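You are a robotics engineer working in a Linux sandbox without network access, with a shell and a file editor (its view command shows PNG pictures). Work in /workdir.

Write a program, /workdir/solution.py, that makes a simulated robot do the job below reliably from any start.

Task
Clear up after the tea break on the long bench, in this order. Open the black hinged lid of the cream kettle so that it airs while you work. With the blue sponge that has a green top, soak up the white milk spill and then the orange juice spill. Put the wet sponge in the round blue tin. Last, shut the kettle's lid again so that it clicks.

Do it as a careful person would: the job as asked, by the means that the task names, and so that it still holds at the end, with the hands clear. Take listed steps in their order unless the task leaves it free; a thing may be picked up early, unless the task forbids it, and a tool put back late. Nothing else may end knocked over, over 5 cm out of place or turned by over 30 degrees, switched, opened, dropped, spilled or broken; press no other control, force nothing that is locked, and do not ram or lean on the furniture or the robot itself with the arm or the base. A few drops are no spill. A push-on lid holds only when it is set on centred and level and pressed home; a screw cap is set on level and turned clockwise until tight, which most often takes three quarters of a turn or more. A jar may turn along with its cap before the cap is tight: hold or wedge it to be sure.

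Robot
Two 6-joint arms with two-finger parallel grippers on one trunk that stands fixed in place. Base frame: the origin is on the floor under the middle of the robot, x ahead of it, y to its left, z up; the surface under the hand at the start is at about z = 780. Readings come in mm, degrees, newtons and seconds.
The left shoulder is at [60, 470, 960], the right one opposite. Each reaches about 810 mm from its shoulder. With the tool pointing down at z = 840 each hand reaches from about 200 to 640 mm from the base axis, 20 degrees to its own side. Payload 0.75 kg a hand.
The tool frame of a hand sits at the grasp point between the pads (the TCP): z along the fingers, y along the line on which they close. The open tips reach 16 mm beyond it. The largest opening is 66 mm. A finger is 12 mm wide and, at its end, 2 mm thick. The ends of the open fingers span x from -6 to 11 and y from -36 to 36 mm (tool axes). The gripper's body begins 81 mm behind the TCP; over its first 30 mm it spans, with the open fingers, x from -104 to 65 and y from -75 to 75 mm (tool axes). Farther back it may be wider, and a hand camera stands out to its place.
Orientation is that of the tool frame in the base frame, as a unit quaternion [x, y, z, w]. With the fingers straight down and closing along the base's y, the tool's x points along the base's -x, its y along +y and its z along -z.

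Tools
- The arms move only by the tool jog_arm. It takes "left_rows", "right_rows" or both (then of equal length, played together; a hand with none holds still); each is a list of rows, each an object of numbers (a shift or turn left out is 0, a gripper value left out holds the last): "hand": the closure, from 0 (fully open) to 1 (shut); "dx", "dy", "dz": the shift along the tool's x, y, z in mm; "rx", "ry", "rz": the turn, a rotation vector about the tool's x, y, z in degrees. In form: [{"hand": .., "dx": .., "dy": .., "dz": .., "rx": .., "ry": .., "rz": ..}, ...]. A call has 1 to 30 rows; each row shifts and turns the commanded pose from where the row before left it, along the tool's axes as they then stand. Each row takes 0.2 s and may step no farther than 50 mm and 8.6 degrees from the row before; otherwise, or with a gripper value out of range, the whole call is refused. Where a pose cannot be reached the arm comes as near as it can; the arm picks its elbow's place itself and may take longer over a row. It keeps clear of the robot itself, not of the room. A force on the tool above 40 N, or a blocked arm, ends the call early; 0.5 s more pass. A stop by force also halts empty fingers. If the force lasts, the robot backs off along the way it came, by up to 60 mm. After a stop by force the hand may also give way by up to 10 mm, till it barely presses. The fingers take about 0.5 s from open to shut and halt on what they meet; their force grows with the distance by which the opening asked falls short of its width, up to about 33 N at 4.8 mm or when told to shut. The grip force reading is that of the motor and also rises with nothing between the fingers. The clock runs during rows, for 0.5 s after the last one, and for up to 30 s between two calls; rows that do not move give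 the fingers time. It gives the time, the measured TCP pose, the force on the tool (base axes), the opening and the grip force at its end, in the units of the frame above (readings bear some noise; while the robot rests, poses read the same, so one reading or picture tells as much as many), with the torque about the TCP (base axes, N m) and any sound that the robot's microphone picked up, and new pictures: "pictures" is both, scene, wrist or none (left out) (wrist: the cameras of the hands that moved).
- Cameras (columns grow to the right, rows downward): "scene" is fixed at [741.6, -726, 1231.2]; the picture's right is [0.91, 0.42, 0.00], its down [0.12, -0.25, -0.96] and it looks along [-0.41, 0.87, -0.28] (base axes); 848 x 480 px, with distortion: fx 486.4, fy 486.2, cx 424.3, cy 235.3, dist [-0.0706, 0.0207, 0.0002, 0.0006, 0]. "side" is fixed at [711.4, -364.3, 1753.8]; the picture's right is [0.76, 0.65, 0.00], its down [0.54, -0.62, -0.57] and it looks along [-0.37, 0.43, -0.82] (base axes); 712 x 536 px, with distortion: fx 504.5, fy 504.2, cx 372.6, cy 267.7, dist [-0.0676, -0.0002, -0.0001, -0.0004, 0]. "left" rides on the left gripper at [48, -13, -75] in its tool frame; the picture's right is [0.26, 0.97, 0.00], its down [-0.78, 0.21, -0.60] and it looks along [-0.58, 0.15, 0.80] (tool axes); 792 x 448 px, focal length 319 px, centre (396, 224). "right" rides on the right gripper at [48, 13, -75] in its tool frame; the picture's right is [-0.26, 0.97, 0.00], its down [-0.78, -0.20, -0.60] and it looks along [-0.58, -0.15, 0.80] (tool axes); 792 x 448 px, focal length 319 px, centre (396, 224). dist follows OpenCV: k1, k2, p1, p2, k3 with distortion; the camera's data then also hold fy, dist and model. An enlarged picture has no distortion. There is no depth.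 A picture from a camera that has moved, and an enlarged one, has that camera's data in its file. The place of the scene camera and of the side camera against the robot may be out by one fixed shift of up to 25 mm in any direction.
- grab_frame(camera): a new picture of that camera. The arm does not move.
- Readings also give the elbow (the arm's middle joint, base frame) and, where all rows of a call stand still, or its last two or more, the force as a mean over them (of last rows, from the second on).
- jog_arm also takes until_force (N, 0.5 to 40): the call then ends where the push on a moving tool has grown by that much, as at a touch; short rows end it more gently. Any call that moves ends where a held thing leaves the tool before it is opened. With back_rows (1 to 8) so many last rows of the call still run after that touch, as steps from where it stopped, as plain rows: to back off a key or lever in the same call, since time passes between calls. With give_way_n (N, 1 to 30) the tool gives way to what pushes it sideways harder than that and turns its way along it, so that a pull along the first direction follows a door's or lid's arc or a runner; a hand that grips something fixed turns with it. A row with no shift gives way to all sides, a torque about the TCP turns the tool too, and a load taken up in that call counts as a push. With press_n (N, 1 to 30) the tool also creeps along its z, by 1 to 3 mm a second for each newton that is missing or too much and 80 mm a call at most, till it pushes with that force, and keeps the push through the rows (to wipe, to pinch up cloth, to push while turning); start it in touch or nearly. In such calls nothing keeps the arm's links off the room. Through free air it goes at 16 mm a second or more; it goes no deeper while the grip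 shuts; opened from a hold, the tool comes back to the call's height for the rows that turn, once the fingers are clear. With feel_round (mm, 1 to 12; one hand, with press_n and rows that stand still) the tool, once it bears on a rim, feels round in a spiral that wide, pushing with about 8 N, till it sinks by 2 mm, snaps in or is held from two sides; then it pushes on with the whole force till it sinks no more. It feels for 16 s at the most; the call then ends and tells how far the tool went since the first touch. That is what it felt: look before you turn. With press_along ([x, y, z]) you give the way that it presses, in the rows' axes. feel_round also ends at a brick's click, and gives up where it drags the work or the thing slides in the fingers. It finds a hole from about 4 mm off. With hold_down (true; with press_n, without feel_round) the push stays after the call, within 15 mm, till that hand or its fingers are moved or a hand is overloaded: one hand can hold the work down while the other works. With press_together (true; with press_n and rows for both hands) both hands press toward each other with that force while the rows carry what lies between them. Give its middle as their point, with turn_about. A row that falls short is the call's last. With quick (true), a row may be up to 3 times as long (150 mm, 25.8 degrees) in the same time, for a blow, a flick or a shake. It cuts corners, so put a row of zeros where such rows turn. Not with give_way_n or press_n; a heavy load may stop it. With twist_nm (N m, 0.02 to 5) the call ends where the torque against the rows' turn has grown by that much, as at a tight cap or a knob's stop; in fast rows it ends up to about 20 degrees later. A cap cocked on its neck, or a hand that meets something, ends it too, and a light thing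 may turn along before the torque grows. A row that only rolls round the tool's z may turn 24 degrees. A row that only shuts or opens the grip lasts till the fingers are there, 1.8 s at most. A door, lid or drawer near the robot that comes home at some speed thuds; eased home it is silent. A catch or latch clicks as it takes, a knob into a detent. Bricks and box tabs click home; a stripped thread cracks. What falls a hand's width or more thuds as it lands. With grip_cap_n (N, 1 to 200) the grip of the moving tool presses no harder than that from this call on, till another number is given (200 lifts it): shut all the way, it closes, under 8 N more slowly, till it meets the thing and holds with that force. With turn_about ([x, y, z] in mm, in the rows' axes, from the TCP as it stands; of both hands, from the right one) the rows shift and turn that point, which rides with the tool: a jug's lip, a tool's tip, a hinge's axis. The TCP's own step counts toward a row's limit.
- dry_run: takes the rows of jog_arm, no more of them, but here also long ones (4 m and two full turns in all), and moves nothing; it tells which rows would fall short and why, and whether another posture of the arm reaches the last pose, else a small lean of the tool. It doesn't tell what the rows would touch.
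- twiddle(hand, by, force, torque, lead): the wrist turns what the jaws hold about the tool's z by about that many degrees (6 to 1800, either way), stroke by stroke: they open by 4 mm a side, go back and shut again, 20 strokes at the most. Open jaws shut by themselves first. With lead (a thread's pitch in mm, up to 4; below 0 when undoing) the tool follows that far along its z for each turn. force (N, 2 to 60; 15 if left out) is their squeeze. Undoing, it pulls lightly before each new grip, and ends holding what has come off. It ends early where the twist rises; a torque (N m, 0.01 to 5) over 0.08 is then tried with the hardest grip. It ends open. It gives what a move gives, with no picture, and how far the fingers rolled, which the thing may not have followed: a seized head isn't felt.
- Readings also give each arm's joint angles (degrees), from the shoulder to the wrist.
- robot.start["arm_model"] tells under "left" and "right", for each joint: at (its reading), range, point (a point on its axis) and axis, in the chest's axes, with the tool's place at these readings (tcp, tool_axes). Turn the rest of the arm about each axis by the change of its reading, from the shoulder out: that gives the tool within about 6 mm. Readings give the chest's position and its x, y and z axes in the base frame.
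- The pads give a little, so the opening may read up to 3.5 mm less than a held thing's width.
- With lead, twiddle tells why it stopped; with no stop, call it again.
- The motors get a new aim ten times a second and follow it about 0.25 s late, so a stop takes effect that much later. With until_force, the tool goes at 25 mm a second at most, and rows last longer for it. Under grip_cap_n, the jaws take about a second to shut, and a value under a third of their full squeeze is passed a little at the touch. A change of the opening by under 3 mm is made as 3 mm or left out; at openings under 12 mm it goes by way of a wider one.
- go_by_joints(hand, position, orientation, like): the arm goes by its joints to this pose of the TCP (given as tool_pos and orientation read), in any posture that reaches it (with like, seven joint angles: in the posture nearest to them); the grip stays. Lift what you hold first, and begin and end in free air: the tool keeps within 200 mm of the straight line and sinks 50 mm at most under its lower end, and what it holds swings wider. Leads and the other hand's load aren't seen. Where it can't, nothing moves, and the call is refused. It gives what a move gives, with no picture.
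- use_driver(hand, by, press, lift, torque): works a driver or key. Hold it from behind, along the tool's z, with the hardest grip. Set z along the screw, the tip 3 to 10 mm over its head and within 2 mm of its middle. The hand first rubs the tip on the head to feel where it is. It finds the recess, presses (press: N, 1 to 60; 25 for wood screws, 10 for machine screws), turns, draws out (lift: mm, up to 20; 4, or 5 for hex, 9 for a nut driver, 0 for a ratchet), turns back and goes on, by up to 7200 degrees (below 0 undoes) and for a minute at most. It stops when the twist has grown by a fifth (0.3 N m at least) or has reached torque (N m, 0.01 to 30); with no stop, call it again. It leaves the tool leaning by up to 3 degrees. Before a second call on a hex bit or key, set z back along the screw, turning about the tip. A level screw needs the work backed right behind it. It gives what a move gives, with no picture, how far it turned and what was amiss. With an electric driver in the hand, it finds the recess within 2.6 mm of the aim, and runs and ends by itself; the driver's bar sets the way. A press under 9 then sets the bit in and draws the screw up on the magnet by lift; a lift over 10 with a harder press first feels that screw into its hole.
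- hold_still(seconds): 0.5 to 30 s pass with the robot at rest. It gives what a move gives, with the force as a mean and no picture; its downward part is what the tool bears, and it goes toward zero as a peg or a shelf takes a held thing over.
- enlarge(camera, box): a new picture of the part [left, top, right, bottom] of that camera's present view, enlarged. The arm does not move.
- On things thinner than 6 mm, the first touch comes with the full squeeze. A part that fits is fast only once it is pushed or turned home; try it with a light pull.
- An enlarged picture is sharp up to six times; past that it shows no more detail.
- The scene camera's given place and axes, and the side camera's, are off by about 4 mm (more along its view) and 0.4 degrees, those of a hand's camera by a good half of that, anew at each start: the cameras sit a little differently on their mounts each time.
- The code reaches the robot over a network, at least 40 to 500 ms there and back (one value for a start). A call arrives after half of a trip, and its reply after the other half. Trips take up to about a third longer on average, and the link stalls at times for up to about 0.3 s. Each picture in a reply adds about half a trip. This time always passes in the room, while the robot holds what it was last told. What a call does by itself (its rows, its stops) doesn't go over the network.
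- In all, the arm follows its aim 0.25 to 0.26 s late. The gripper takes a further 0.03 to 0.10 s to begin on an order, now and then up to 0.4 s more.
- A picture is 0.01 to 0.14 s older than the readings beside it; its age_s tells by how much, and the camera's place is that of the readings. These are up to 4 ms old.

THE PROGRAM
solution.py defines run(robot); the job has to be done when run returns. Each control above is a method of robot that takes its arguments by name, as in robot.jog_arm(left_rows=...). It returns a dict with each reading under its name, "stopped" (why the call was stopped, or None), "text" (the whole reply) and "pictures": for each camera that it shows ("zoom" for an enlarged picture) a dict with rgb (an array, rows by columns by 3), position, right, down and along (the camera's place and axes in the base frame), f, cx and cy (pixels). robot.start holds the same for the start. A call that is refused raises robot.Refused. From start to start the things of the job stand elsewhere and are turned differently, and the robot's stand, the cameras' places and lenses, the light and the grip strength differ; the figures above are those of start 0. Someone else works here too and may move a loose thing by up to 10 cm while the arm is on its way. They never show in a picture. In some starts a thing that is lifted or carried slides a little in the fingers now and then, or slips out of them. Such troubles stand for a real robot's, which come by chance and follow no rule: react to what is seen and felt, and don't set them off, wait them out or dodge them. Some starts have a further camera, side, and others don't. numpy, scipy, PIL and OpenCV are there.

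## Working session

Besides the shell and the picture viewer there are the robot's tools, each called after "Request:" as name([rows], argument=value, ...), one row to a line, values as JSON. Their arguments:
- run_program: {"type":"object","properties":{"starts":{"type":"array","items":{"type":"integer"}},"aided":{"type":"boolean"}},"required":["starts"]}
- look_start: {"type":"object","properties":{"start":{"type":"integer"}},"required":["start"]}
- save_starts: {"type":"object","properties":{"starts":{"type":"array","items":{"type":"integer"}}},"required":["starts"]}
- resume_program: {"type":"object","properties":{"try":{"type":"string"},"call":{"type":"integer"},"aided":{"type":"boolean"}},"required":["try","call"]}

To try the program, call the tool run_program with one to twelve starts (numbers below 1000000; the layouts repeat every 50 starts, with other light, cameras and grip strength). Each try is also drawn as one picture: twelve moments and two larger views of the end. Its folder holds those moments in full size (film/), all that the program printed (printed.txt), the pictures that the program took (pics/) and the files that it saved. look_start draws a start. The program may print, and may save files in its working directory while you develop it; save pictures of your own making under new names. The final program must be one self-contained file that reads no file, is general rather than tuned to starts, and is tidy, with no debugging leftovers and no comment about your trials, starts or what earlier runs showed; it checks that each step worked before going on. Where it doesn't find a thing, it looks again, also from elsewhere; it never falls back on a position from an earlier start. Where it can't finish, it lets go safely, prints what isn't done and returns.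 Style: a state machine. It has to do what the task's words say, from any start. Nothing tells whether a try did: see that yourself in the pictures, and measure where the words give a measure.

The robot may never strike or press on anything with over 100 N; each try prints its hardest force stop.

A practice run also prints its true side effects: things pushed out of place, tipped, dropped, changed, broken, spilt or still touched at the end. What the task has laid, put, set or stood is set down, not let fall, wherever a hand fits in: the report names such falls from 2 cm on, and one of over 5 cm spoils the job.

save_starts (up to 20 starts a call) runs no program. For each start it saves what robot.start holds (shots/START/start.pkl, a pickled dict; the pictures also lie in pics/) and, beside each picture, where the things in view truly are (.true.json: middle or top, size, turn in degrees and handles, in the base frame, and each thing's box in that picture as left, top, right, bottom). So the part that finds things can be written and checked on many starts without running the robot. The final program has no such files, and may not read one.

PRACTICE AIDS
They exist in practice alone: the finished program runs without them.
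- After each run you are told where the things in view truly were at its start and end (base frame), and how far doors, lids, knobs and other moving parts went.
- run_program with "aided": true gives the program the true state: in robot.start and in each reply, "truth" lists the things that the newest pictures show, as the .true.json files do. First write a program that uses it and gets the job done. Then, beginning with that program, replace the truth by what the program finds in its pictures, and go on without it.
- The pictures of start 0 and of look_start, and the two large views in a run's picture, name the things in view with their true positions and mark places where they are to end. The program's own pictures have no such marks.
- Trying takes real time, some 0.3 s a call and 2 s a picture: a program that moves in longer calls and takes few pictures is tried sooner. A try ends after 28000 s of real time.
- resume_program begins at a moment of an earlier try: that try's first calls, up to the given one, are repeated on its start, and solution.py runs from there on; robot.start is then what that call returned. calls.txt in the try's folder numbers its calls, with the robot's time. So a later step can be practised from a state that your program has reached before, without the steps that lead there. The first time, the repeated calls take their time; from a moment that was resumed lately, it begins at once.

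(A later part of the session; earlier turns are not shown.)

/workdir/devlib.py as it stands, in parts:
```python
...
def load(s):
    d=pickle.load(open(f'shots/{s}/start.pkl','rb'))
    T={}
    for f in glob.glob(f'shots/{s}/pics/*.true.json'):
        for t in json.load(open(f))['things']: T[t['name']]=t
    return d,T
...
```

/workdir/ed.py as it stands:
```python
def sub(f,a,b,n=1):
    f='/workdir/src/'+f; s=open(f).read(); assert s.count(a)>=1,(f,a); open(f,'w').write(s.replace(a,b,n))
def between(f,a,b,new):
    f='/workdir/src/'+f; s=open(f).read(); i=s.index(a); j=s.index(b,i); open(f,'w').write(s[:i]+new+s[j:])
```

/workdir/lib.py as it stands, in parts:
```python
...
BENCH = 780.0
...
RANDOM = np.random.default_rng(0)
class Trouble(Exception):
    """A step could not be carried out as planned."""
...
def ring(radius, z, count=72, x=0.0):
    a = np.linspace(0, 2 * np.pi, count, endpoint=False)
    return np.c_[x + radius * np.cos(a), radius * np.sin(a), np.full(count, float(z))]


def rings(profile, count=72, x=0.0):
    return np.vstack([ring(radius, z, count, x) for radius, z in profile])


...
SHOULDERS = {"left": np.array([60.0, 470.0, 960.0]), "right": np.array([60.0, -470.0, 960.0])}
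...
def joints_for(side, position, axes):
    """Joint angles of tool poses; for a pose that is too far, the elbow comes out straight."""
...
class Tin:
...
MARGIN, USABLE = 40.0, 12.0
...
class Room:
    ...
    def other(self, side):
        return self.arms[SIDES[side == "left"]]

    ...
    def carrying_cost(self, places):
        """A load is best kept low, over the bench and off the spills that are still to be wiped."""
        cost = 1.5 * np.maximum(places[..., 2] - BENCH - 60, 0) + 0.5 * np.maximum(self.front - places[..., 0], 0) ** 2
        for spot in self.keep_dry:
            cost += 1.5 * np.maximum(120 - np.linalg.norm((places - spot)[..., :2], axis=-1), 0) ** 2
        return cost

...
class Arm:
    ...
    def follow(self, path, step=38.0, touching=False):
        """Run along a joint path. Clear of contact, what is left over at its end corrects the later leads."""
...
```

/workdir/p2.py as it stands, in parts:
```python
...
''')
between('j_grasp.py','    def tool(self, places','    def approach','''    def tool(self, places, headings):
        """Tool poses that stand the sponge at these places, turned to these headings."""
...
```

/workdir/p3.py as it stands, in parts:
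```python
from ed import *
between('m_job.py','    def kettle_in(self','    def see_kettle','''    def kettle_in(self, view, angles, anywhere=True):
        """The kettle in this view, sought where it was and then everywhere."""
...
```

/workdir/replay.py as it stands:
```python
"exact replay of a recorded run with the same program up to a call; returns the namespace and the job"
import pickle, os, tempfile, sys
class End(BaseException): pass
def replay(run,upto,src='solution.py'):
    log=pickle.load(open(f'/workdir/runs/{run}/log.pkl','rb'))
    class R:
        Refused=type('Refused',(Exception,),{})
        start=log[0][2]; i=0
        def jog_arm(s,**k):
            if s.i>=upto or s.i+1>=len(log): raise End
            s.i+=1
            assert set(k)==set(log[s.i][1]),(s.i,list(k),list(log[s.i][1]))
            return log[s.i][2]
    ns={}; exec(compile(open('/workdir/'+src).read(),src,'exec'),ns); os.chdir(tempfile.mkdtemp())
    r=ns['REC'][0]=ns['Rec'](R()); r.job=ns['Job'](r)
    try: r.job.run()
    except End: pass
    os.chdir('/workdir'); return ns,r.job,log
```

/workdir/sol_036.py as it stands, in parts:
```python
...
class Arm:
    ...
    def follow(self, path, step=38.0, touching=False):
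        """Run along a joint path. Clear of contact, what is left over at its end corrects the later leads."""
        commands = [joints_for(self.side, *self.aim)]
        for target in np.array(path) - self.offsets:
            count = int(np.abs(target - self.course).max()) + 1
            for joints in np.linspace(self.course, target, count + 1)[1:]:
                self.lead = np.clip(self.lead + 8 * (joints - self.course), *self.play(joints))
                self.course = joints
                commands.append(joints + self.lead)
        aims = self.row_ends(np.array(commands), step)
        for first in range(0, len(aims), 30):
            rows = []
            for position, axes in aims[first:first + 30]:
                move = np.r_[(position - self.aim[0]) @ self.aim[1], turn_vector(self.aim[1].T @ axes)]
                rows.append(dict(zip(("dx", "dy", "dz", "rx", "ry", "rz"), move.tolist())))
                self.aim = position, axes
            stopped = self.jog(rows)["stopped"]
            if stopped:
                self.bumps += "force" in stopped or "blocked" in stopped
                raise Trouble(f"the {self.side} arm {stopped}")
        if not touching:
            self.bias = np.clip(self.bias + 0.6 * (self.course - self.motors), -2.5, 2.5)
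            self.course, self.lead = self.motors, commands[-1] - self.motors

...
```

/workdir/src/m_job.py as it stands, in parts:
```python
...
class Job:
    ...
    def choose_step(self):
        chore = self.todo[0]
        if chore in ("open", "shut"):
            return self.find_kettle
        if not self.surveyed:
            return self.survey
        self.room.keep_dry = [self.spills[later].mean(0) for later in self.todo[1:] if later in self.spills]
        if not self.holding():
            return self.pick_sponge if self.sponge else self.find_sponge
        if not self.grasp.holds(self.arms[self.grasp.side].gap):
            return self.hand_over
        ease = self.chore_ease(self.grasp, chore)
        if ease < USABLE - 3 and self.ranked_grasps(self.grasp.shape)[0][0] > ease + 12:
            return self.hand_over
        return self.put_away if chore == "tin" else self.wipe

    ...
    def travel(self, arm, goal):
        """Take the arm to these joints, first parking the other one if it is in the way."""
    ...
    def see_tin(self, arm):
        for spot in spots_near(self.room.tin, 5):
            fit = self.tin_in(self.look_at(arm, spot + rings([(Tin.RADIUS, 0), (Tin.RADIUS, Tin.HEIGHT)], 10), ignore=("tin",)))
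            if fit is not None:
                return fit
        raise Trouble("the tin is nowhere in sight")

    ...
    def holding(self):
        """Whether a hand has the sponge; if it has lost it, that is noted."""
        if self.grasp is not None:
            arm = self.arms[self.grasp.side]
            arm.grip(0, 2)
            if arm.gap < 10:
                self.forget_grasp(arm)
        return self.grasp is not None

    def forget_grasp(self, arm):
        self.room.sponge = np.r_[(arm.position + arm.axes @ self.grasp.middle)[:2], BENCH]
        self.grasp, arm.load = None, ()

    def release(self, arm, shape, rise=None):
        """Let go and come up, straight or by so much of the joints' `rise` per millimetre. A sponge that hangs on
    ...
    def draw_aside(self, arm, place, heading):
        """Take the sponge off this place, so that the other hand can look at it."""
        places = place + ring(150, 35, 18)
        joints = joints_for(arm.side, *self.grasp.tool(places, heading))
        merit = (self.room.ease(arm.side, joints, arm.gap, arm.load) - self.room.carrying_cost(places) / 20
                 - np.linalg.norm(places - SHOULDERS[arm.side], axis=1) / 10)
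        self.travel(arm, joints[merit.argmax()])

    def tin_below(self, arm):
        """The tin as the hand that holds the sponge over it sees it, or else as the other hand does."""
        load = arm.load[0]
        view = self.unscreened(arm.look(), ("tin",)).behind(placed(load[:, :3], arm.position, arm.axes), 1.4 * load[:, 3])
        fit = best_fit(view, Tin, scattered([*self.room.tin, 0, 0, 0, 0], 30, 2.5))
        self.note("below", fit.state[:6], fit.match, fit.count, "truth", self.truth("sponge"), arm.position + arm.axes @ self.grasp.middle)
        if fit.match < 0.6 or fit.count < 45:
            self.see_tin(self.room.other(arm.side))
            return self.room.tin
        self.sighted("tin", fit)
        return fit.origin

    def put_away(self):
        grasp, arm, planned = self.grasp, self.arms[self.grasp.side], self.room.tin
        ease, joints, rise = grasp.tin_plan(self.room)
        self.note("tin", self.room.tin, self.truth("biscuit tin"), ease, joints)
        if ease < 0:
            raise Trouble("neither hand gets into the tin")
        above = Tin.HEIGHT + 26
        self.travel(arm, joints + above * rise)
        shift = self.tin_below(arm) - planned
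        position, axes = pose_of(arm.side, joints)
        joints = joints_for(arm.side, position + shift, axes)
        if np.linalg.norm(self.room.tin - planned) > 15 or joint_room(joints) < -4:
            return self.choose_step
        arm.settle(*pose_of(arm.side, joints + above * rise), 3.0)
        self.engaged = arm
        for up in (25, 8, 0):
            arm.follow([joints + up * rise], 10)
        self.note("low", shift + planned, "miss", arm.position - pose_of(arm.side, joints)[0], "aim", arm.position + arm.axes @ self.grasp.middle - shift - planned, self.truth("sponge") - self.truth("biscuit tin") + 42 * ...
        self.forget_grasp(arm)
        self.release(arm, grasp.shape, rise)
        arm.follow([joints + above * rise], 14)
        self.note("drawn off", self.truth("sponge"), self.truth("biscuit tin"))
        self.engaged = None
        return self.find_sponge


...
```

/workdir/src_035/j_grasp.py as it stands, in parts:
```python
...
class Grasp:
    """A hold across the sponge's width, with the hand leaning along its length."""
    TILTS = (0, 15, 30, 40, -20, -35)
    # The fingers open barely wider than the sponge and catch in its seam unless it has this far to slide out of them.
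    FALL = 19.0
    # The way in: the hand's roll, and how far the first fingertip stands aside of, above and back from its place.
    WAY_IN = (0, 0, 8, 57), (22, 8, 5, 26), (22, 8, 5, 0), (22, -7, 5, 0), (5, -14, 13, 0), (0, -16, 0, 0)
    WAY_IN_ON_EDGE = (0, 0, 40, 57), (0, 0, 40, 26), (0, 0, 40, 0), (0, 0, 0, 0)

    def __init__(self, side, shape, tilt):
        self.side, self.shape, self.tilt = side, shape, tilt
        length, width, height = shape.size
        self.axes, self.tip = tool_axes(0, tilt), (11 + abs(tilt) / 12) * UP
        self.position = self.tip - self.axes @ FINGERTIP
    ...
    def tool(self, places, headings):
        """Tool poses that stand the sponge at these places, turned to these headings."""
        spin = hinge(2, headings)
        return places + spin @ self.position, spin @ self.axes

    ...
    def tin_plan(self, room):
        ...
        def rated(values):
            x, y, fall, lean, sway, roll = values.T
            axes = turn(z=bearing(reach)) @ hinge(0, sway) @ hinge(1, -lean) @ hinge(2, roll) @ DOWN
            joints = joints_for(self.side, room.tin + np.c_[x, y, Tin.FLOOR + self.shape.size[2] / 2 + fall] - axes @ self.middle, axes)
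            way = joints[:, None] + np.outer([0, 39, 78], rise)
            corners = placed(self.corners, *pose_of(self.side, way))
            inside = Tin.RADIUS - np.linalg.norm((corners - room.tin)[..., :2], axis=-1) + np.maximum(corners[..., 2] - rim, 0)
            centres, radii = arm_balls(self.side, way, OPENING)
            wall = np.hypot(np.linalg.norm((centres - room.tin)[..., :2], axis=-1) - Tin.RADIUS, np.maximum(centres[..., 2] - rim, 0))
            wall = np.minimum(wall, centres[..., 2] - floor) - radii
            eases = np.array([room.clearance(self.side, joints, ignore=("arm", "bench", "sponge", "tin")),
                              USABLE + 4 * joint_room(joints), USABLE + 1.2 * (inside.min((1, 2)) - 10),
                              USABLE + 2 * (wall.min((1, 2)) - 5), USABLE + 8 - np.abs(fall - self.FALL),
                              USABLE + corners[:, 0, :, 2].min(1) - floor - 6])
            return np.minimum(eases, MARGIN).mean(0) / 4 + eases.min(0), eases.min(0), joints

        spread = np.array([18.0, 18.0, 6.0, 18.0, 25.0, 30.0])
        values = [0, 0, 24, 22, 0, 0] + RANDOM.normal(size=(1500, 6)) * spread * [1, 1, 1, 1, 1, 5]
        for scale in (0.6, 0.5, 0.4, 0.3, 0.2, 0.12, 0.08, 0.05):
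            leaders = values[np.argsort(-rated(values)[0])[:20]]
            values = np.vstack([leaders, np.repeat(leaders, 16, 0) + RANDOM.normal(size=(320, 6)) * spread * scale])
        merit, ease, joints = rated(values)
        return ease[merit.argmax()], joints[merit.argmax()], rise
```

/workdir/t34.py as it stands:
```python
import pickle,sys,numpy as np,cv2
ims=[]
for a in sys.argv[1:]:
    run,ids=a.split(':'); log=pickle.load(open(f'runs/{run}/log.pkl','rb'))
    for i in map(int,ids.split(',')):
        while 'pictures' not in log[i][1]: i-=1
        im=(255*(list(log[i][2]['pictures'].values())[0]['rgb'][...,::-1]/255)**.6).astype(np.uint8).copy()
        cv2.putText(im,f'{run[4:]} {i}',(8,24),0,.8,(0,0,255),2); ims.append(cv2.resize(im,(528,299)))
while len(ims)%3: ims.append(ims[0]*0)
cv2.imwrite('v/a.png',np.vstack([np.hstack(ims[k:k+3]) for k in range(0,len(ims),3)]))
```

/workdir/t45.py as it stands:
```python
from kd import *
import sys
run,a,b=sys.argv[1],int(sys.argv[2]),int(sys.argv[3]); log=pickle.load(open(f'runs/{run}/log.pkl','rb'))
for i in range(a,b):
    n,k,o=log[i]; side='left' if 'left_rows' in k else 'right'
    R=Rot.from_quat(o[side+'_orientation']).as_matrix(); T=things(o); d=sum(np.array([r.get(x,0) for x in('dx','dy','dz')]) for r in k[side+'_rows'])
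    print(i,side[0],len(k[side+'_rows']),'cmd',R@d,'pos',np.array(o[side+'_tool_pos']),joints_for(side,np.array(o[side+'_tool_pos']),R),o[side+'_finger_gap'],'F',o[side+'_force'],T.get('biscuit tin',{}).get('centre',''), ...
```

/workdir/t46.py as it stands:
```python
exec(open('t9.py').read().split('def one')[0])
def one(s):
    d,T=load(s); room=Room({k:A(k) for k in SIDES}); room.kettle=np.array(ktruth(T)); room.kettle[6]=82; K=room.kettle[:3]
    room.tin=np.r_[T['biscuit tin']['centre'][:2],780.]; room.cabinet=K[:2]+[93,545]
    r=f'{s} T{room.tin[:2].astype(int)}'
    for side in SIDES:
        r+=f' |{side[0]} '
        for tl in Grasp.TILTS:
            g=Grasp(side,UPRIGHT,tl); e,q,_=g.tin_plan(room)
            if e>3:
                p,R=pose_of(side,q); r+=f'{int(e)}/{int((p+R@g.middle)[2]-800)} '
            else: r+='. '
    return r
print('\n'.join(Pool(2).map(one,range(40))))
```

```bash
cd /workdir && export OMP_NUM_THREADS=1 && cat > p4.py <<'E'
from ed import *
between('m_job.py','        places = place + ring(150, 35, 18)','    def tin_below','''        places = np.tile(place + rings([(150, 35), (200, 35), (160, 90)], 18), (3, 1))
        joints = joints_for(arm.side, *self.grasp.tool(places, heading + np.repeat([0, -25, 25], len(places) // 3)))
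        ease = self.room.ease(arm.side, joints, arm.gap, arm.load)
        merit = (ease - 50 * np.maximum(USABLE - ease, 0) - self.room.carrying_cost(places) / 20
                 - np.linalg.norm(places - SHOULDERS[arm.side], axis=1) / 10 - np.linalg.norm(joints - arm.joints, axis=1) / 5)
        self.travel(arm, joints[merit.argmax()])

''')
between('m_job.py','    def tin_below','    def put_away','')
sub('m_job.py','''        shift = self.tin_below(arm) - planned
''','''        self.see_tin(self.room.other(arm.side))
        shift = self.room.tin - planned
''')
sub('m_job.py','if np.linalg.norm(self.room.tin - planned) > 15 or','if np.linalg.norm(shift) > 15 or')
sub('m_job.py','''        self.forget_grasp(arm)
        self.release(arm, grasp.shape, rise)
''','''        if (arm.position + arm.axes @ grasp.middle)[2] - grasp.shape.size[2] / 2 > BENCH + Tin.FLOOR + Grasp.LONGEST_FALL:
            arm.follow([joints + above * rise], 14)
            self.engaged = None
            raise Trouble("the hand does not get down into the tin")
        self.forget_grasp(arm)
        self.release(arm, grasp.shape, rise)
''')
sub('j_grasp.py','    FALL = 19.0\n','    FALL, LONGEST_FALL = 19.0, 43.0\n')
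sub('j_grasp.py','''USABLE + 1.2 * (inside.min((1, 2)) - 10),
                              USABLE + 2 * (wall.min((1, 2)) - 5), USABLE + 8 - np.abs(fall - self.FALL),
                              USABLE + corners[:, 0, :, 2].min(1) - floor - 6])''','''USABLE + 1.2 * (inside.min((1, 2)) - 9),
                              USABLE + 2 * (wall.min((1, 2)) - 2), USABLE + 11 - np.abs(fall - self.FALL),
                              USABLE + 1.5 * (corners[:, 0, :, 2].min(1) - floor - 6)])''')
E
PYTHONPATH=. python p4.py && ./mk.sh d2 && time python t46.py
```

```text
0 T[ 645 -167] |l . . . . . .  |r 8/33 6/35 6/35 7/34 10/29 8/33 
1 T[577 -79] |l 6/35 6/35 6/35 7/34 7/33 3/38  |r 11/29 9/32 11/30 12/29 12/29 11/29 
2 T[ 615 -114] |l . . . . . .  |r 16/25 18/23 20/21 18/23 22/19 22/18 
3 T[590 -89] |l . . . 3/38 4/37 4/37  |r 15/26 18/23 18/23 17/24 20/21 22/18 
4 T[ 649 -141] |l . . . . . .  |r 13/28 10/30 12/29 11/30 18/23 18/23 
5 T[575 -58] |l 10/31 7/34 6/35 9/31 12/29 13/28  |r 13/28 15/26 17/24 16/22 19/22 21/20 
6 T[ 563 -264] |l . . . . . .  |r 18/23 19/22 18/23 18/22 22/19 22/18 
7 T[575 -21] |l 13/28 13/28 17/24 14/27 19/22 21/20  |r 10/31 8/33 9/32 7/34 14/27 14/27 
8 T[ 573 -204] |l . . . . . .  |r 20/20 21/20 22/19 21/20 22/18 22/18 
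9 T[583 -22] |l 12/28 8/33 15/26 7/34 18/23 18/23  |r 10/31 8/33 8/33 10/30 14/27 14/27 
10 T[ 597 -167] |l . . . . . .  |r 17/24 17/23 17/24 17/24 21/20 22/18 
11 T[ 582 -288] |l . . . . . .  |r 19/22 20/21 21/19 20/21 21/20 20/21 
12 T[ 543 -211] |l . . . . . .  |r 18/23 17/24 21/20 20/21 21/20 20/21 
13 T[ 571 -159] |l . . . 3/38 . .  |r 12/28 12/29 13/28 12/29 13/28 13/28 
14 T[ 636 -227] |l . . . . . .  |r 22/18 22/19 22/18 22/19 22/19 22/18 
15 T[588 -98] |l . . . 3/37 . .  |r 9/32 9/32 10/30 11/29 9/31 10/31 
16 T[593  17] |l 13/28 15/26 17/24 17/22 20/21 22/18  |r 3/38 3/38 3/38 3/36 . 3/37 
17 T[ 585 -298] |l . . . . . .  |r 20/21 22/19 22/18 22/18 22/19 20/21 
18 T[ 570 -163] |l . . . . . .  |r 12/29 12/29 14/27 14/27 13/28 13/28 
19 T[587 -96] |l . . . . . .  |r 9/32 9/32 10/31 12/29 9/32 10/31 
20 T[ 636 -104] |l . . . . . .  |r 10/31 7/34 6/35 7/34 12/28 14/27 
21 T[622 -26] |l 7/34 . 6/35 7/34 9/32 8/33  |r . . . 4/35 5/36 3/37 
22 T[ 606 -103] |l . . . . . .  |r 10/31 7/34 6/35 7/34 14/25 12/29 
23 T[ 595 -111] |l . . 3/38 . . .  |r 20/21 22/19 22/18 22/19 22/18 22/19 
24 T[ 617 -155] |l . . . . . .  |r 13/28 15/26 18/21 17/24 18/23 19/22 
25 T[ 572 -179] |l . . . . . .  |r 20/21 21/20 22/19 21/20 22/19 22/18 
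26 T[ 613 -152] |l . . . . . .  |r 14/27 15/26 15/26 16/25 18/23 18/23 
27 T[ 605 -241] |l . . . . . .  |r 15/26 14/26 15/26 15/26 19/22 19/22 
28 T[681 -94] |l . . . . . .  |r 7/34 6/35 7/34 5/36 6/35 6/35 
29 T[596 -54] |l 3/38 6/35 6/35 7/34 6/35 8/33  |r 14/27 12/29 17/24 14/27 19/22 20/21 
30 T[ 682 -306] |l . . . . . .  |r 14/27 13/28 15/25 14/20 19/21 18/21 
31 T[ 584 -235] |l . . . . . .  |r 20/21 22/19 22/18 22/19 22/19 22/19 
32 T[580 -14] |l 13/28 13/28 16/25 14/27 19/22 22/19  |r 10/31 8/33 6/35 7/34 13/28 13/25 
33 T[ 645 -217] |l . . . . . .  |r 10/31 9/32 11/30 9/32 10/31 11/30 
34 T[ 546 -136] |l . . . . . .  |r 17/24 16/25 15/26 17/24 18/22 18/23 
35 T[ 583 -135] |l . . . . . .  |r 11/30 11/30 12/29 11/30 11/29 11/29 
36 T[544 -79] |l 10/31 8/33 6/35 7/34 15/26 14/27  |r 15/26 15/26 15/25 15/26 19/21 19/19 
37 T[530 -92] |l 11/30 7/33 10/31 9/32 13/28 14/26  |r 18/22 18/23 18/23 17/24 21/20 22/19 
38 T[ 642 -280] |l . . . . . .  |r 11/30 12/29 13/28 11/30 13/28 13/28 
39 T[ 584 -158] |l . . . . . .  |r 10/31 11/30 11/30 11/30 11/30 10/31 
real	0m47.096s
user	1m21.134s
sys	0m6.701s
```

```bash
cd /workdir && export OMP_NUM_THREADS=1 && cat > p4.py <<'E'
from ed import *
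sub('m_job.py','[0][0] > ease + 12:','[0][0] > ease + 5:')
sub('j_grasp.py','size=(1500, 6)','size=(3000, 6)')
sub('j_grasp.py','''[:20]]
            values = np.vstack([leaders, np.repeat(leaders, 16, 0) + RANDOM.normal(size=(320, 6)) * spread * scale])''','''[:30]]
            values = np.vstack([leaders, np.repeat(leaders, 16, 0) + RANDOM.normal(size=(480, 6)) * spread * scale])''')
E
PYTHONPATH=. python p4.py && ./mk.sh d2; grep -E "lid " runs/036_start88/notes.txt | cut -c1-150; echo;  grep -E "lid |TROUBLE|tip|lever|drawn" runs/036_start78/notes.txt | cut -c1-150
```

```text
[3] 10s cal kettle r 0.26 [-2.2 0.9] | lid -0.00 [0 0 0] 0
[11] 28s levered 9 9.90 | lid 6.80 [0 -1 0] 1
[14] 31s drawn [56 3.7 210 ] 2.06 0.82 | lid 2.90 [0 -1 0] 1
[22] 51s knob 23.20 | lid 2.80 [0 0 0] 1
[24] 54s trial 0.82 0.54 | lid 16.00 [0 0 0] 1
[25] 58s swung | lid 80.90 [0 -1 0] 1
[30] 70s tinfit [621.6 -290 778.6 55.9 -0.8 -0.5] 0.81 121 | lid 82.00 [0 -1 0] 1
[136] 331s knob 20.50 | lid 77.90 [-4 -5 0] -3
[137] 335s lowered | lid 6.40 [-8 17 0] -4
[146] 350s cal kettle r 0.23 [-1.3 -0.3] | lid 2.90 [-8 17 0] -4
[163] 380s pressed 3 | lid -0.00 [-8 17 0] -4

[3] 11s cal kettle r 29.63 [13.3 -12.2] | lid -0.00 [0 0 0] 0
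[10] 29s tip [43.1 -1.6 186.1] 
[12] 32s levered 3 15.50 | lid 2.80 [-1 -5 0] 2
[14] 36s TROUBLE pry_catch the right arm stopped in row 4 (right hand): the held thing left the tool; the commanded pose is now the measured one [337 
[29] 63s tip [47.1 1.9 184.6] | lid 2.50 [-1 -8 0] 2
[31] 70s levered 3 8.50 | lid 8.80 [-1 -10 0] 4
[34] 74s drawn [53.6 1.1 210.1] 1.82 0.78 | lid 2.80 [-1 -10 0] 4
[42] 94s knob 23.30 | lid 2.90 [-1 -10 0] 4
[44] 97s trial 0.71 0.52 | lid 17.20 [-1 -9 0] 3
[45] 102s swung | lid 82.00 [-1 -10 0] 4
[50] 111s tinfit [618.2 -87 779.8 17.5 0.2 -1.1] 0.17 54 | lid 81.90 [-1 -10 0] 4
[129] 305s drawn off [651 -112 800] [678 -98 822] 
[142] 346s knob 23.30 | lid 81.20 [0 -11 0] 4
[143] 350s lowered | lid 4.50 [-1 -10 0] 5
[149] 362s cal kettle r 0.00 [0.6 -0.3] | lid 2.80 [-1 -10 0] 5
[152] 371s pressed 6 | lid 0.10 [-1 -10 0] 5
```

```bash
cd /workdir && export OMP_NUM_THREADS=1 && tail -14 runs/036_start88/fits.txt; sed -n '/drawn off/,$p' runs/036_start88/notes.txt | cut -c1-120; python t45.py 036_start88 112 165 | cut -c1-110; python t34.py 036_start88:122,126,130,133,141,146
```

```text
18 [388.1 -303.5 779.3 91.2 -0 -0.4 1.7] 0.85 197 tip [5.4 1.5 289 ]
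20 [387.9 -302.9 779.1 91.5 0 -0.3 2.4] 0.87 216 tip [12.5 -1.1 248.3]
28 [387.1 -308.3 779.9 90.4 0  0.2 81.5] 0.80 227 tip [-100.7 -1.8 291.4]
107 [396.6 -304.6 784.7 89.3 0.2 -2.1 81.1] 0.74 191 tip [-54.9 163.7 392.3]
111 [386.2 -307.4 780.3 89.5 -0 -0.2 80.7] 0.87 235 tip [-149  1.6 287.5]
116 [384.7 -307.4 780.1 90 -0 -0 81.7] 0.80 263 tip [-85.1 9.6 274.2]
121 [384.6 -307.2 780.4 90 -0  0 81.7] 0.81 262 tip [-86.2 8.7 273.7]
126 [384.5 -307.1 780.1 90.1 0 -0 81.8] 0.80 268 tip [-85.1 10.9 275.9]
131 [384.6 -307.5 780.1 90.2 0 -0 81.8] 0.80 263 tip [-84.9 10.4 274.5]
141 [381.2 -287.8 778.8 85.1 -0.4 -0.9 3 ] 0.89 164 tip [-4.8 5.4 252.7]
146 [379.6 -287.8 779.9 85.9 -0.9 -0.1 2 ] 0.87 217 tip [11.3 4.1 234.3]
151 [379.5 -287.8 779.8 86 -0.8 -0.1 2.1] 0.88 214 tip [11.8 5 229.5]
156 [379.8 -287.8 779.9 86 -0.9 -0  2 ] 0.88 215 tip [11.1 4.9 229 ]
161 [379.8 -287.9 780 86 -0.9 -0.1 2 ] 0.88 215 tip [10.8 4.9 228.5]
[103] 259s drawn off [630 -272 800] [638 -276 822] 
[105] 264s tinfit [643.3 -271.4 785.4 7.2 1.5 -0.5] 0.77 143 
[105] 264s cal tin r 0.03 [0.4 9.6] 
[107] 271s cal kettle r 1.10 [10.7 3.8] 
[111] 287s cal kettle r 0.05 [-0.2 -0.6] 
[116] 295s cal kettle r 0.21 [-1.6 -0.3] 
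[121] 303s cal kettle r 0.12 [-1.2 -0.1] 
[126] 312s cal kettle r 0.09 [-0.9 0.1] 
[131] 319s cal kettle r 0.06 [-0.6 -0.4] 
[136] 331s knob 20.50 | lid 77.90 [-4 -5 0] -3
[137] 335s lowered | lid 6.40 [-8 17 0] -4
[146] 350s cal kettle r 0.23 [-1.3 -0.3] | lid 2.90 [-8 17 0] -4
[151] 359s cal kettle r 0.08 [-0.8 -0.4] 
[156] 366s cal kettle r 0.02 [-0.3 -0.5] 
[161] 374s cal kettle r 0.02 [-0.3 -0.7] 
[163] 380s pressed 3 | lid -0.00 [-8 17 0] -4
112 r 5 cmd [-7.9 58.  -2.5] pos [ 377.4 -417.  1068.4] [-22.9   1.8 111.8  61.7 101.2  58.7] 66.1 F [15.1, -7
113 r 1 cmd [0.2 5.1 2.1] pos [ 375.5 -409.9 1068.5] [-21.5   1.4 111.6  61.  100.9  59.1] 66.1 F [-0.1, -0.2,
114 r 2 cmd [ 0.6  1.3 -6.5] pos [ 374.  -407.9 1067.1] [-21.    1.3 111.6  60.4 100.8  58.8] 66.1 F [-8.5, 2.
115 r 2 cmd [ 1.1  0.1 -5.9] pos [ 374.4 -407.  1064.6] [-20.7   1.8 111.4  60.  100.8  58.9] 66.1 F [-13.1, 4
116 r 1 cmd [0. 0. 0.] pos [ 374.6 -407.  1064.7] [-20.7   1.7 111.4  60.  100.8  58.9] 66.1 F [-13.0, 4.1, -3
117 r 2 cmd [-3.4 -1.7  6.2] pos [ 372.1 -408.5 1065. ] [-21.    1.7 111.5  59.8 101.4  58.2] 66.1 F [-6.8, 3.
118 r 2 cmd [1.6 3.  1.7] pos [ 373.5 -407.2 1063.9] [-20.7   1.8 111.5  59.8 101.   58.4] 66.1 F [-2.8, -1.3,
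119 r 2 cmd [-3.5 -0.4  4.3] pos [ 370.7 -406.2 1066.4] [-20.7   1.2 111.7  59.9 101.3  58.5] 66.1 F [0.4, 1.7
120 r 2 cmd [  6.8  -3.  -12.6] pos [ 374.7 -407.9 1064.8] [-20.7   2.  111.1  59.9 101.1  58.5] 66.1 F [-13.9
121 r 1 cmd [0. 0. 0.] pos [ 375.4 -408.  1064.5] [-20.7   2.1 111.1  60.  101.   58.5] 66.1 F [-12.8, 4.0, -1
122 r 2 cmd [-5.5  2.8 11. ] pos [ 372.1 -406.8 1066.8] [-20.7   1.2 111.6  59.9 101.   58.7] 66.1 F [1.3, -0.
123 r 2 cmd [  2.3  -0.4 -10.3] pos [ 373.4 -406.9 1065. ] [-20.6   1.9 111.2  59.8 101.3  58.7] 66.1 F [-13.6
124 r 2 cmd [-1.5 -1.1 10.8] pos [ 372.9 -408.4 1066.7] [-21.    1.4 111.4  60.  101.2  58.6] 66.1 F [-1.3, 0.
125 r 2 cmd [ 1.8  1.3 -7.2] pos [ 372.9 -406.7 1066.5] [-20.6   1.3 111.3  59.8 101.   58.6] 66.1 F [-10.0, 2
126 r 1 cmd [0. 0. 0.] pos [ 373.3 -406.7 1066.5] [-20.6   1.3 111.4  59.9 100.9  58.7] 66.1 F [-8.2, 3.1, -4.
127 r 2 cmd [ 0.9 -1.4 -3. ] pos [ 373.5 -407.3 1065.3] [-20.7   1.9 111.2  59.9 101.4  58.4] 66.1 F [-13.4, 5
128 r 2 cmd [-3.   2.1  8.7] pos [ 373.  -407.2 1065.1] [-20.7   1.6 111.5  59.9 101.   58.4] 66.1 F [-1.2, -0
129 r 2 cmd [-0.3 -0.1 -4.1] pos [ 371.1 -406.5 1065.3] [-20.7   1.4 111.7  59.8 101.3  58.1] 66.1 F [-7.3, 2.
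130 r 2 cmd [ 4.8 -0.5 -6. ] pos [ 373.6 -406.9 1064.7] [-20.6   1.9 111.2  59.7 101.2  58.6] 66.1 F [-13.5, 4
131 r 1 cmd [0. 0. 0.] pos [ 374.1 -407.  1065. ] [-20.5   1.9 111.   59.7 101.2  58.6] 66.1 F [-13.7, 3.8, -2
132 r 5 cmd [-3.2 28.8 -0.9] pos [ 375.8 -379.9 1057.5] [-16.2   1.1 113.7  61.7  96.6  58.3] 66.1 F [11.0, -4
133 r 4 cmd [ 0.7 -3.5 -3.1] pos [ 374.  -380.4 1054.3] [-16.4   1.  114.4  61.6  96.3  58.5] 66.1 F [-4.0, 1.
134 r 4 cmd [-0.5 -0.3 -4.7] pos [ 371.9 -380.5 1054.7] [-16.4   0.9 114.4  61.3  96.8  58.3] 66.1 F [-12.2, 2
135 r 4 cmd [ 3.8  0.6 -5.4] pos [ 375.  -380.6 1050.3] [-16.3   1.7 114.3  61.3  96.2  58.4] 66.1 F [-13.6, 2
136 r 2 cmd [0. 0. 0.] pos [ 377.  -380.9 1050.5] [-16.3   1.9 114.   61.4  96.   58.6] 20.5 F [-2.0, -0.3, 1.
137 r 18 cmd [  1.3  73.5 -95.1] pos [ 374.7 -289.5 1010.7] [ 23.6  -2.9 103.9  12.   73.1 111.2] 20.5 F [-13.
138 r 1 cmd [0. 0. 0.] pos [ 374.3 -289.6 1010.5] [ 23.7  -2.8 103.8  11.7  73.4 111.4] 44.5 F [-4.8, -2.6, -3
139 r 4 cmd [ -4.6 -15.1  56.2] pos [ 369.  -296.7 1055.1] [ 22.8  -5.3  98.1  11.7  81.3 111.9] 44.5 F [0.1, 
140 r 6 cmd [  1.9   4.1 -18.8] pos [ 370.1 -293.8 1050.4] [ 29.3   0.7  91.1   0.5  90.2 120.3] 44.5 F [-7.5,
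141 r 1 cmd [0. 0. 0.] pos [ 370.4 -293.6 1050.2] [ 29.4   0.7  91.1   0.4  90.1 120.6] 44.5 F [-5.6, -3.9, 0.
142 r 2 cmd [  0.3  18.6 -15.7] pos [ 369.  -277.8 1032.3] [ 31.1   2.5  92.3   1.4  87.5 126.5] 44.5 F [-13.0
143 r 2 cmd [ 1.8 -3.1  0. ] pos [ 370.6 -277.4 1031. ] [ 30.8   2.6  92.4   1.9  87.  126.1] 44.5 F [-13.8, -
144 r 2 cmd [ 1.  -1.7 -0. ] pos [ 371.2 -278.9 1031.7] [ 30.6   2.7  92.2   1.8  87.3 125.6] 44.5 F [-13.6, -
145 r 2 cmd [-1.3  2.   0. ] pos [ 371.3 -278.1 1032.3] [ 30.7   2.8  92.    1.8  87.5 125.6] 44.5 F [-13.1, -
146 r 1 cmd [0. 0. 0.] pos [ 371.5 -277.8 1032.8] [ 30.7   2.8  91.8   1.8  87.6 125.6] 44.5 F [-14.0, -8.9, -
147 r 2 cmd [-1.9  0.3  0.9] pos [ 370.6 -277.5 1026. ] [ 30.9   2.8  93.2   1.5  86.2 125.5] 44.5 F [-5.6, -4
148 r 2 cmd [ 0.8 -2.   0.4] pos [ 371.3 -277.7 1024.5] [ 30.7   2.9  93.4   1.8  85.9 125.2] 44.5 F [-5.1, -3
149 r 4 cmd [-1.2 -0.6  5. ] pos [ 371.  -278.6 1025.3] [ 30.6   2.8  93.4   1.9  86.  124.6] 44.5 F [-1.0, 0.
150 r 2 cmd [-0.4  1.6 -2.5] pos [ 370.3 -277.6 1026.6] [ 30.9   2.7  93.2   1.6  86.2 125.5] 44.5 F [-4.1, -2
151 r 1 cmd [0. 0. 0.] pos [ 370.5 -277.3 1027.8] [ 31.    2.6  93.    1.6  86.3 125.5] 44.5 F [1.6, -0.6, -5.
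152 r 2 cmd [ 1.1 -1.1 -2.9] pos [ 370.4 -278.3 1027.7] [ 30.7   2.6  93.1   1.8  86.4 124.7] 44.5 F [-9.0, -4
153 r 2 cmd [-1.   1.1  0. ] pos [ 370.8 -278.1 1027. ] [ 30.8   2.6  93.2   1.6  86.2 125. ] 44.5 F [-8.5, -5
154 r 2 cmd [ 0.2 -0.8  0.1] pos [ 370.1 -278.3 1025.5] [ 30.8   2.6  93.5   1.7  86.  125.1] 44.5 F [-7.3, -4
155 r 4 cmd [ 0.1 -0.4  0. ] pos [ 370.6 -278.2 1027. ] [ 30.6   2.5  93.3   1.9  86.1 125.2] 44.5 F [-7.8, -4
156 r 1 cmd [0. 0. 0.] pos [ 370.8 -278.1 1027.3] [ 30.6   2.6  93.2   1.9  86.2 125.2] 44.5 F [-7.2, -4.7, -7
157 r 2 cmd [-0.7  1.   0. ] pos [ 370.2 -278.2 1025.2] [ 30.9   2.6  93.6   1.6  85.8 125.1] 44.5 F [-7.1, -4
158 r 4 cmd [ 0.6 -1.2  0. ] pos [ 371.3 -278.7 1027.1] [ 30.4   2.6  93.3   2.1  86.  124.7] 44.5 F [-7.9, -4
159 r 2 cmd [-1.1  1.4  0. ] pos [ 369.7 -277.5 1026.6] [ 30.9   2.5  93.4   1.7  86.1 125.3] 44.5 F [-7.8, -4
160 r 4 cmd [ 0.9 -1.7  0. ] pos [ 370.5 -278.2 1026.1] [ 30.7   2.6  93.4   1.8  86.  124.9] 44.5 F [-7.2, -3
161 r 1 cmd [0. 0. 0.] pos [ 370.7 -278.5 1026.8] [ 30.7   2.5  93.4   1.8  86.  125. ] 44.5 F [-7.7, -3.6, -8
162 r 1 cmd [0. 0. 0.] pos [ 370.9 -278.5 1028.4] [ 30.6   2.5  93.1   1.8  86.3 125. ] 0.0 F [-6.7, -4.5, -7.
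163 r 5 cmd [  3.5   2.2 -25. ] pos [ 373.5 -275.6 1022.6] [ 30.6   1.4  95.5   2.2  82.  124.7] 0.0 F [2.6, 0
164 r 6 cmd [-3.7 -2.8 62.3] pos [ 368.5 -279.7 1065. ] [ 30.6   1.3  87.6   2.   92.4 125.3] 0.0 F [-9.0, -5.
```

```bash
cd /workdir && export OMP_NUM_THREADS=1 && sed -e 's/^        if not touching:$/        if not touching:\n            if len(REC[0].log)>85: print(len(REC[0].log)-1,self.side[0],"miss",(self.course-self.motors).round(2),"bias",self.bias.round(2),"lead",self.lead.round(2),"lag",(commands[-1]-self.motors).round(2))/' sol_036.py > sol_dbg.py && python - <<'E' 2>&1 | cut -c1-200 | head -50
import sys; sys.path.insert(0,'/workdir')
from replay import *
replay('036_start88',136,'sol_dbg.py')
E
```

```text
85 r miss [ 0.1 -0.2  0.3  0.1 -0.5  0.3] bias [ 0.1 -0.  -0.5  0.2  0.2 -0. ] lead [-0.1 -1.9 -1.   0.3  0.5 -0.2] lag [ 0.  -2.1 -0.7  0.4 -0.   0. ]
88 r miss [ 0.1 -0.5  0.2 -0.8  0.2  0.4] bias [ 0.1 -0.1 -0.3  0.2 -0.1  0.1] lead [-0.  -0.4  0.2  0.1 -0.1  0.3] lag [ 0.1 -0.9  0.4 -0.8  0.1  0.7]
90 l miss [-0.  -0.1  0.  -0.4  0.2  0.1] bias [ 0.  -0.3 -0.  -0.2 -0.1  0. ] lead [ 0.2 -0.8  0.5 -0.3 -0.4  0.2] lag [ 0.2 -0.8  0.5 -0.7 -0.2  0.3]
92 r miss [-0.1  0.1 -0.1 -0.1 -0.  -0.2] bias [ 0.2 -0.4 -0.2 -0.3 -0.   0.4] lead [ 0.   0.2 -0.7 -0.4  0.3  0.2] lag [-0.1  0.4 -0.8 -0.5  0.3 -0. ]
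93 r miss [-0.1  0.   0.4  0.3 -0.1 -0.2] bias [ 0.1 -0.3 -0.2 -0.3 -0.   0.3] lead [-0.   0.2 -0.8 -0.4 -0.   0.1] lag [-0.1  0.3 -0.3 -0.1 -0.1 -0.2]
94 r miss [ 0.   0.4 -0.1 -0.2  0.4 -0.2] bias [ 0.1 -0.3  0.  -0.1 -0.1  0.1] lead [-0.1  0.2  0.5  0.  -0.4 -0.1] lag [-0.   0.7  0.5 -0.2 -0.  -0.3]
95 r miss [-0.   1.1  0.   0.2  0.1 -0.7] bias [ 0.1 -0.1 -0.  -0.2  0.1 -0. ] lead [ 0.3  0.5  0.1 -0.4  0.4 -0.2] lag [ 0.3  1.6  0.1 -0.2  0.5 -0.9]
97 r miss [-0.1  0.6 -2.9  2.3  2.4 -3.7] bias [ 0.1  0.6 -0.  -0.1  0.2 -0.4] lead [ 0.3 -1.4  0.1 -0.2  0.5 -0.6] lag [ 0.1 -0.8 -2.9  2.1  2.9 -4.4]
99 r miss [ 0.2  0.7 -2.5  0.7  1.8 -2.2] bias [ 0.   1.  -1.8  1.3  1.6 -2.5] lead [-0.1 -1.  -2.3  1.4  1.9 -2.7] lag [ 0.1 -0.3 -4.8  2.1  3.8 -4.9]
101 r miss [-0.1  0.6 -2.   0.2  1.  -2.1] bias [ 0.2  1.4 -2.5  1.7  2.5 -2.5] lead [ 0.3 -0.5 -3.   1.9  2.8 -2.7] lag [ 0.3  0.  -5.   2.1  3.8 -4.8]
103 r miss [ 0.2  0.6 -2.3  0.1  1.1 -2.2] bias [ 0.1  1.7 -2.5  1.8  2.5 -2.5] lead [-0.1 -0.1 -3.   2.   2.8 -2.7] lag [ 0.1  0.5 -5.3  2.1  4.  -4.9]
104 r miss [-0.8  3.4 -6.8 -2.2  2.7 -1.4] bias [ 0.2  2.1 -2.5  1.9  2.5 -2.5] lead [ 0.4  1.  -2.   2.   2.8 -2.3] lag [-0.4  4.4 -8.8 -0.2  5.5 -3.7]
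106 r miss [-7.3  2.9 -6.1  2.4 -1.2 -6.1] bias [-0.2  2.5 -2.5  0.6  2.5 -2.5] lead [-0.1  2.3 -2.   0.7  2.8 -2.7] lag [-7.3  5.2 -8.1  3.1  1.6 -8.8]
109 r miss [ 5.1 -2.6 -3.1 -1.8 -1.3  9.8] bias [-2.5  2.5 -2.5  2.   1.8 -2.5] lead [-2.7  3.5 -2.   2.1  1.5 -2.3] lag [ 2.5  0.8 -5.1  0.3  0.2  7.5]
112 r miss [ 2.1 -0.3 -3.6 -1.6 -0.3  4.6] bias [ 0.6  0.9 -2.5  0.9  1.   2.5] lead [ 0.8 -0.1 -2.   0.8  0.7  2.7] lag [ 2.9 -0.4 -5.6 -0.8  0.4  7.3]
113 r miss [ 0.7  0.1 -3.5 -0.9  0.   4.2] bias [ 1.9  0.8 -2.5 -0.1  0.8  2.5] lead [ 2.  -0.3 -3.  -0.2  0.5  2.7] lag [ 2.8 -0.1 -6.5 -1.1  0.5  6.9]
114 r miss [ 0.2  0.2 -3.4 -0.3  0.   4.6] bias [ 2.3  0.8 -2.5 -0.6  0.8  2.5] lead [ 2.5  0.8 -3.  -0.8  0.6  2.7] lag [ 2.7  0.9 -6.5 -1.1  0.7  7.3]
115 r miss [-0.1 -0.3 -3.3  0.   0.   4.5] bias [ 2.4  0.9 -2.5 -0.8  0.8  2.5] lead [ 2.6  1.9 -3.  -0.9  0.9  2.7] lag [ 2.5  1.6 -6.3 -0.9  0.9  7.2]
117 r miss [ 0.3 -0.  -3.6  0.  -0.2  4.8] bias [ 2.4  0.8 -2.5 -0.8  0.8  2.5] lead [ 2.2  0.6 -3.  -0.9  1.1  2.7] lag [ 2.5  0.6 -6.6 -0.9  0.9  7.5]
118 r miss [-0.  -0.1 -3.5  0.   0.2  4.6] bias [ 2.5  0.7 -2.5 -0.8  0.7  2.5] lead [ 2.7  0.3 -3.  -0.6  0.4  2.7] lag [ 2.7  0.1 -6.5 -0.6  0.6  7.3]
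119 r miss [-0.   0.4 -3.8 -0.  -0.1  4.5] bias [ 2.5  0.6 -2.5 -0.7  0.8  2.5] lead [ 2.5 -0.4 -3.  -0.6  1.1  2.7] lag [ 2.5  0.  -6.8 -0.6  1.   7.2]
120 r miss [ 0.  -0.3 -3.1 -0.   0.1  4.5] bias [ 2.5  0.9 -2.5 -0.7  0.8  2.5] lead [ 2.3  1.9 -3.  -0.8  0.5  2.7] lag [ 2.3  1.5 -6.2 -0.8  0.5  7.2]
122 r miss [ 0.   0.3 -3.6 -0.   0.1  4.3] bias [ 2.5  0.7 -2.5 -0.8  0.8  2.5] lead [ 2.6 -0.3 -3.  -0.9  0.5  2.7] lag [ 2.6  0.  -6.6 -0.9  0.6  7. ]
123 r miss [-0.1 -0.3 -3.2  0.1 -0.1  4.3] bias [ 2.5  0.9 -2.5 -0.8  0.8  2.5] lead [ 2.7  1.9 -3.  -0.9  1.1  2.7] lag [ 2.5  1.5 -6.2 -0.8  1.   7. ]
124 r miss [ 0.3  0.1 -3.4 -0.1 -0.   4.4] bias [ 2.4  0.7 -2.5 -0.7  0.8  2.5] lead [ 2.2 -0.3 -3.  -0.6  0.5  2.7] lag [ 2.5 -0.2 -6.4 -0.6  0.4  7.1]
125 r miss [-0.1  0.2 -3.3  0.1  0.1  4.4] bias [ 2.5  0.8 -2.5 -0.8  0.7  2.5] lead [ 2.7  0.9 -3.  -0.9  0.4  2.7] lag [ 2.6  1.1 -6.3 -0.8  0.6  7.1]
127 r miss [ 0.  -0.2 -3.3 -0.1 -0.2  4.6] bias [ 2.4  0.9 -2.5 -0.7  0.8  2.5] lead [ 2.4  1.9 -3.  -0.5  1.1  2.7] lag [ 2.4  1.6 -6.3 -0.6  0.9  7.3]
128 r miss [ 0.1  0.1 -3.6 -0.1  0.2  4.6] bias [ 2.5  0.7 -2.5 -0.7  0.7  2.5] lead [ 2.6 -0.3 -3.  -0.9  0.4  2.7] lag [ 2.8 -0.2 -6.7 -0.9  0.6  7.3]
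129 r miss [ 0.   0.3 -3.8  0.  -0.1  4.9] bias [ 2.5  0.8 -2.5 -0.8  0.8  2.5] lead [ 2.7  0.7 -3.  -0.9  1.1  2.7] lag [ 2.7  0.9 -6.8 -0.9  1.1  7.6]
130 r miss [-0.1 -0.2 -3.3  0.1  0.1  4.4] bias [ 2.5  0.9 -2.5 -0.7  0.8  2.5] lead [ 2.7  1.9 -3.  -0.6  0.6  2.7] lag [ 2.6  1.7 -6.3 -0.5  0.6  7.1]
132 r miss [-0.2  0.  -2.5 -0.4 -0.1  4.3] bias [ 2.5  0.8 -2.5 -0.7  0.8  2.5] lead [ 2.6 -0.2 -3.  -0.5  0.5  2.7] lag [ 2.5 -0.1 -5.5 -0.9  0.5  7. ]
133 r miss [-0.   0.1 -3.2 -0.2  0.2  4.1] bias [ 2.4  0.9 -2.5 -0.9  0.8  2.5] lead [ 2.2  0.1 -3.  -1.1  0.5  2.7] lag [ 2.2  0.2 -6.2 -1.3  0.7  6.8]
134 r miss [ 0.   0.2 -3.2 -0.  -0.3  4.3] bias [ 2.4  0.9 -2.5 -1.1  0.9  2.5] lead [ 2.2  1.2 -3.  -1.2  1.2  2.7] lag [ 2.2  1.4 -6.2 -1.2  0.9  7. ]
135 r miss [-0.1 -0.6 -3.1  0.   0.3  4.2] bias [ 2.4  1.1 -2.5 -1.1  0.7  2.5] lead [ 2.4  2.  -3.  -1.2  0.4  2.7] lag [ 2.3  1.4 -6.1 -1.2  0.7  6.9]
```

```bash
cd /workdir && export OMP_NUM_THREADS=1 && python - <<'E'
import pickle,glob,re,collections
log=pickle.load(open('runs/036_start88/log.pkl','rb'))
for i in (95,96,97): print(i,{k:v for k,v in log[i][1].items() if k!='right_rows'},log[i][1]['right_rows'][:2],'\n',log[i][2]['text'][:600].split('clock')[0],list(log[i][2].keys()),'\n')
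C=collections.Counter(); ex={}
for f in sorted(glob.glob('runs/03[2-6]*/log.pkl')):
    for i,(n,k,o) in enumerate(pickle.load(open(f,'rb'))[1:]):
        for line in o['text'].split('\n'):
            if re.match(r'(left_|right_|clock|chest|truth|\[|\{)',line): continue
            key=re.sub(r'[-\d.]+','#',line)[:230]; C[key]+=1; ex[key]=(f,i+1)
for k,c in C.most_common(40): print(c,k,ex[k])
E
```

```text
95 {} [{'dx': -6.118285515172348, 'dy': 0.19502961401070984, 'dz': 4.272563610959131, 'rx': -1.016494998029092, 'ry': 0.02760924609730823, 'rz': -0.9915547661770411}] 
  ['stopped', 'text', 'clock', 'left_tool_pos', 'left_orientation', 'left_force', 'left_wrist_torque', 'left_finger_gap', 'left_gripper_force', 'left_joint angles', 'left_elbow', 'right_tool_pos', 'right_orientation', 'right_force', 'right_wrist_torque', 'right_finger_gap', 'right_gripper_force', 'right_joint angles', 'right_elbow', "right joints allow a turn about the tool's z of", 'chest position', 'chest axes', 'truth', 'pictures'] 

96 {} [{'hand': 0.0}, {'hand': 0.0}] 
  ['stopped', 'text', 'clock', 'left_tool_pos', 'left_orientation', 'left_force', 'left_mean force', 'left_wrist_torque', 'left_finger_gap', 'left_gripper_force', 'left_joint angles', 'left_elbow', 'right_tool_pos', 'right_orientation', 'right_force', 'right_mean force', 'right_wrist_torque', 'right_finger_gap', 'right_gripper_force', 'right_joint angles', 'right_elbow', 'right hand out of reach, approached as far as the arm can', "right joints allow a turn about the tool's z of", 'chest position', 'chest axes', 'truth', 'pictures'] 

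97 {} [{'dx': 5.641507021387611, 'dy': -1.133207541957478, 'dz': -5.905466568669097, 'rx': 0.5500128137246276, 'ry': 0.3734862974086905, 'rz': 0.5044554828299361}, {'dx': 5.640626581248456, 'dy': -1.1392231489306046, 'dz': -5.905502772080441, 'rx': 0.550368251669478, 'ry': 0.3730010497626413, 'rz': 0.5044233302008971}] 
  ['stopped', 'text', 'clock', 'left_tool_pos', 'left_orientation', 'left_force', 'left_wrist_torque', 'left_finger_gap', 'left_gripper_force', 'left_joint angles', 'left_elbow', 'right_tool_pos', 'right_orientation', 'right_force', 'right_wrist_torque', 'right_finger_gap', 'right_gripper_force', 'right_joint angles', 'right_elbow', "right joints allow a turn about the tool's z of", 'chest position', 'chest axes', 'truth', 'pictures'] 

2849 right joints allow a turn about the tool's z of: [#, #] ('runs/036_start88/log.pkl', 166)
1623 left joints allow a turn about the tool's z of: [#, #] ('runs/036_start88/log.pkl', 165)
376 stops so far: #, the hardest at # N ('runs/035_start80/log.pkl', 396)
25 heard: click ('runs/036_start88/log.pkl', 163)
13 the right forearm leant on something, up to # N ('runs/032_start6/log.pkl', 142)
5 stopped in row # (right hand): the held thing left the tool; the commanded pose is now the measured one ('runs/036_start78/log.pkl', 14)
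5 heard: thud ('runs/035_start80/log.pkl', 85)
4 stopped in row # (left hand): the force on the tool passed its limit at # N (the readings are from after the stop); the commanded pose is now the measured one ('runs/035_start80/log.pkl', 74)
1 heard: thud, thud ('runs/032_start10/log.pkl', 108)
1 stopped in row # (left hand): the held thing left the tool; the commanded pose is now the measured one ('runs/032_start11/log.pkl', 83)
1 right hand out of reach, approached as far as the arm can: row # (row #: the arm can't take that pose from this posture; short by # mm and # degrees) ('runs/036_start88/log.pkl', 96)
```

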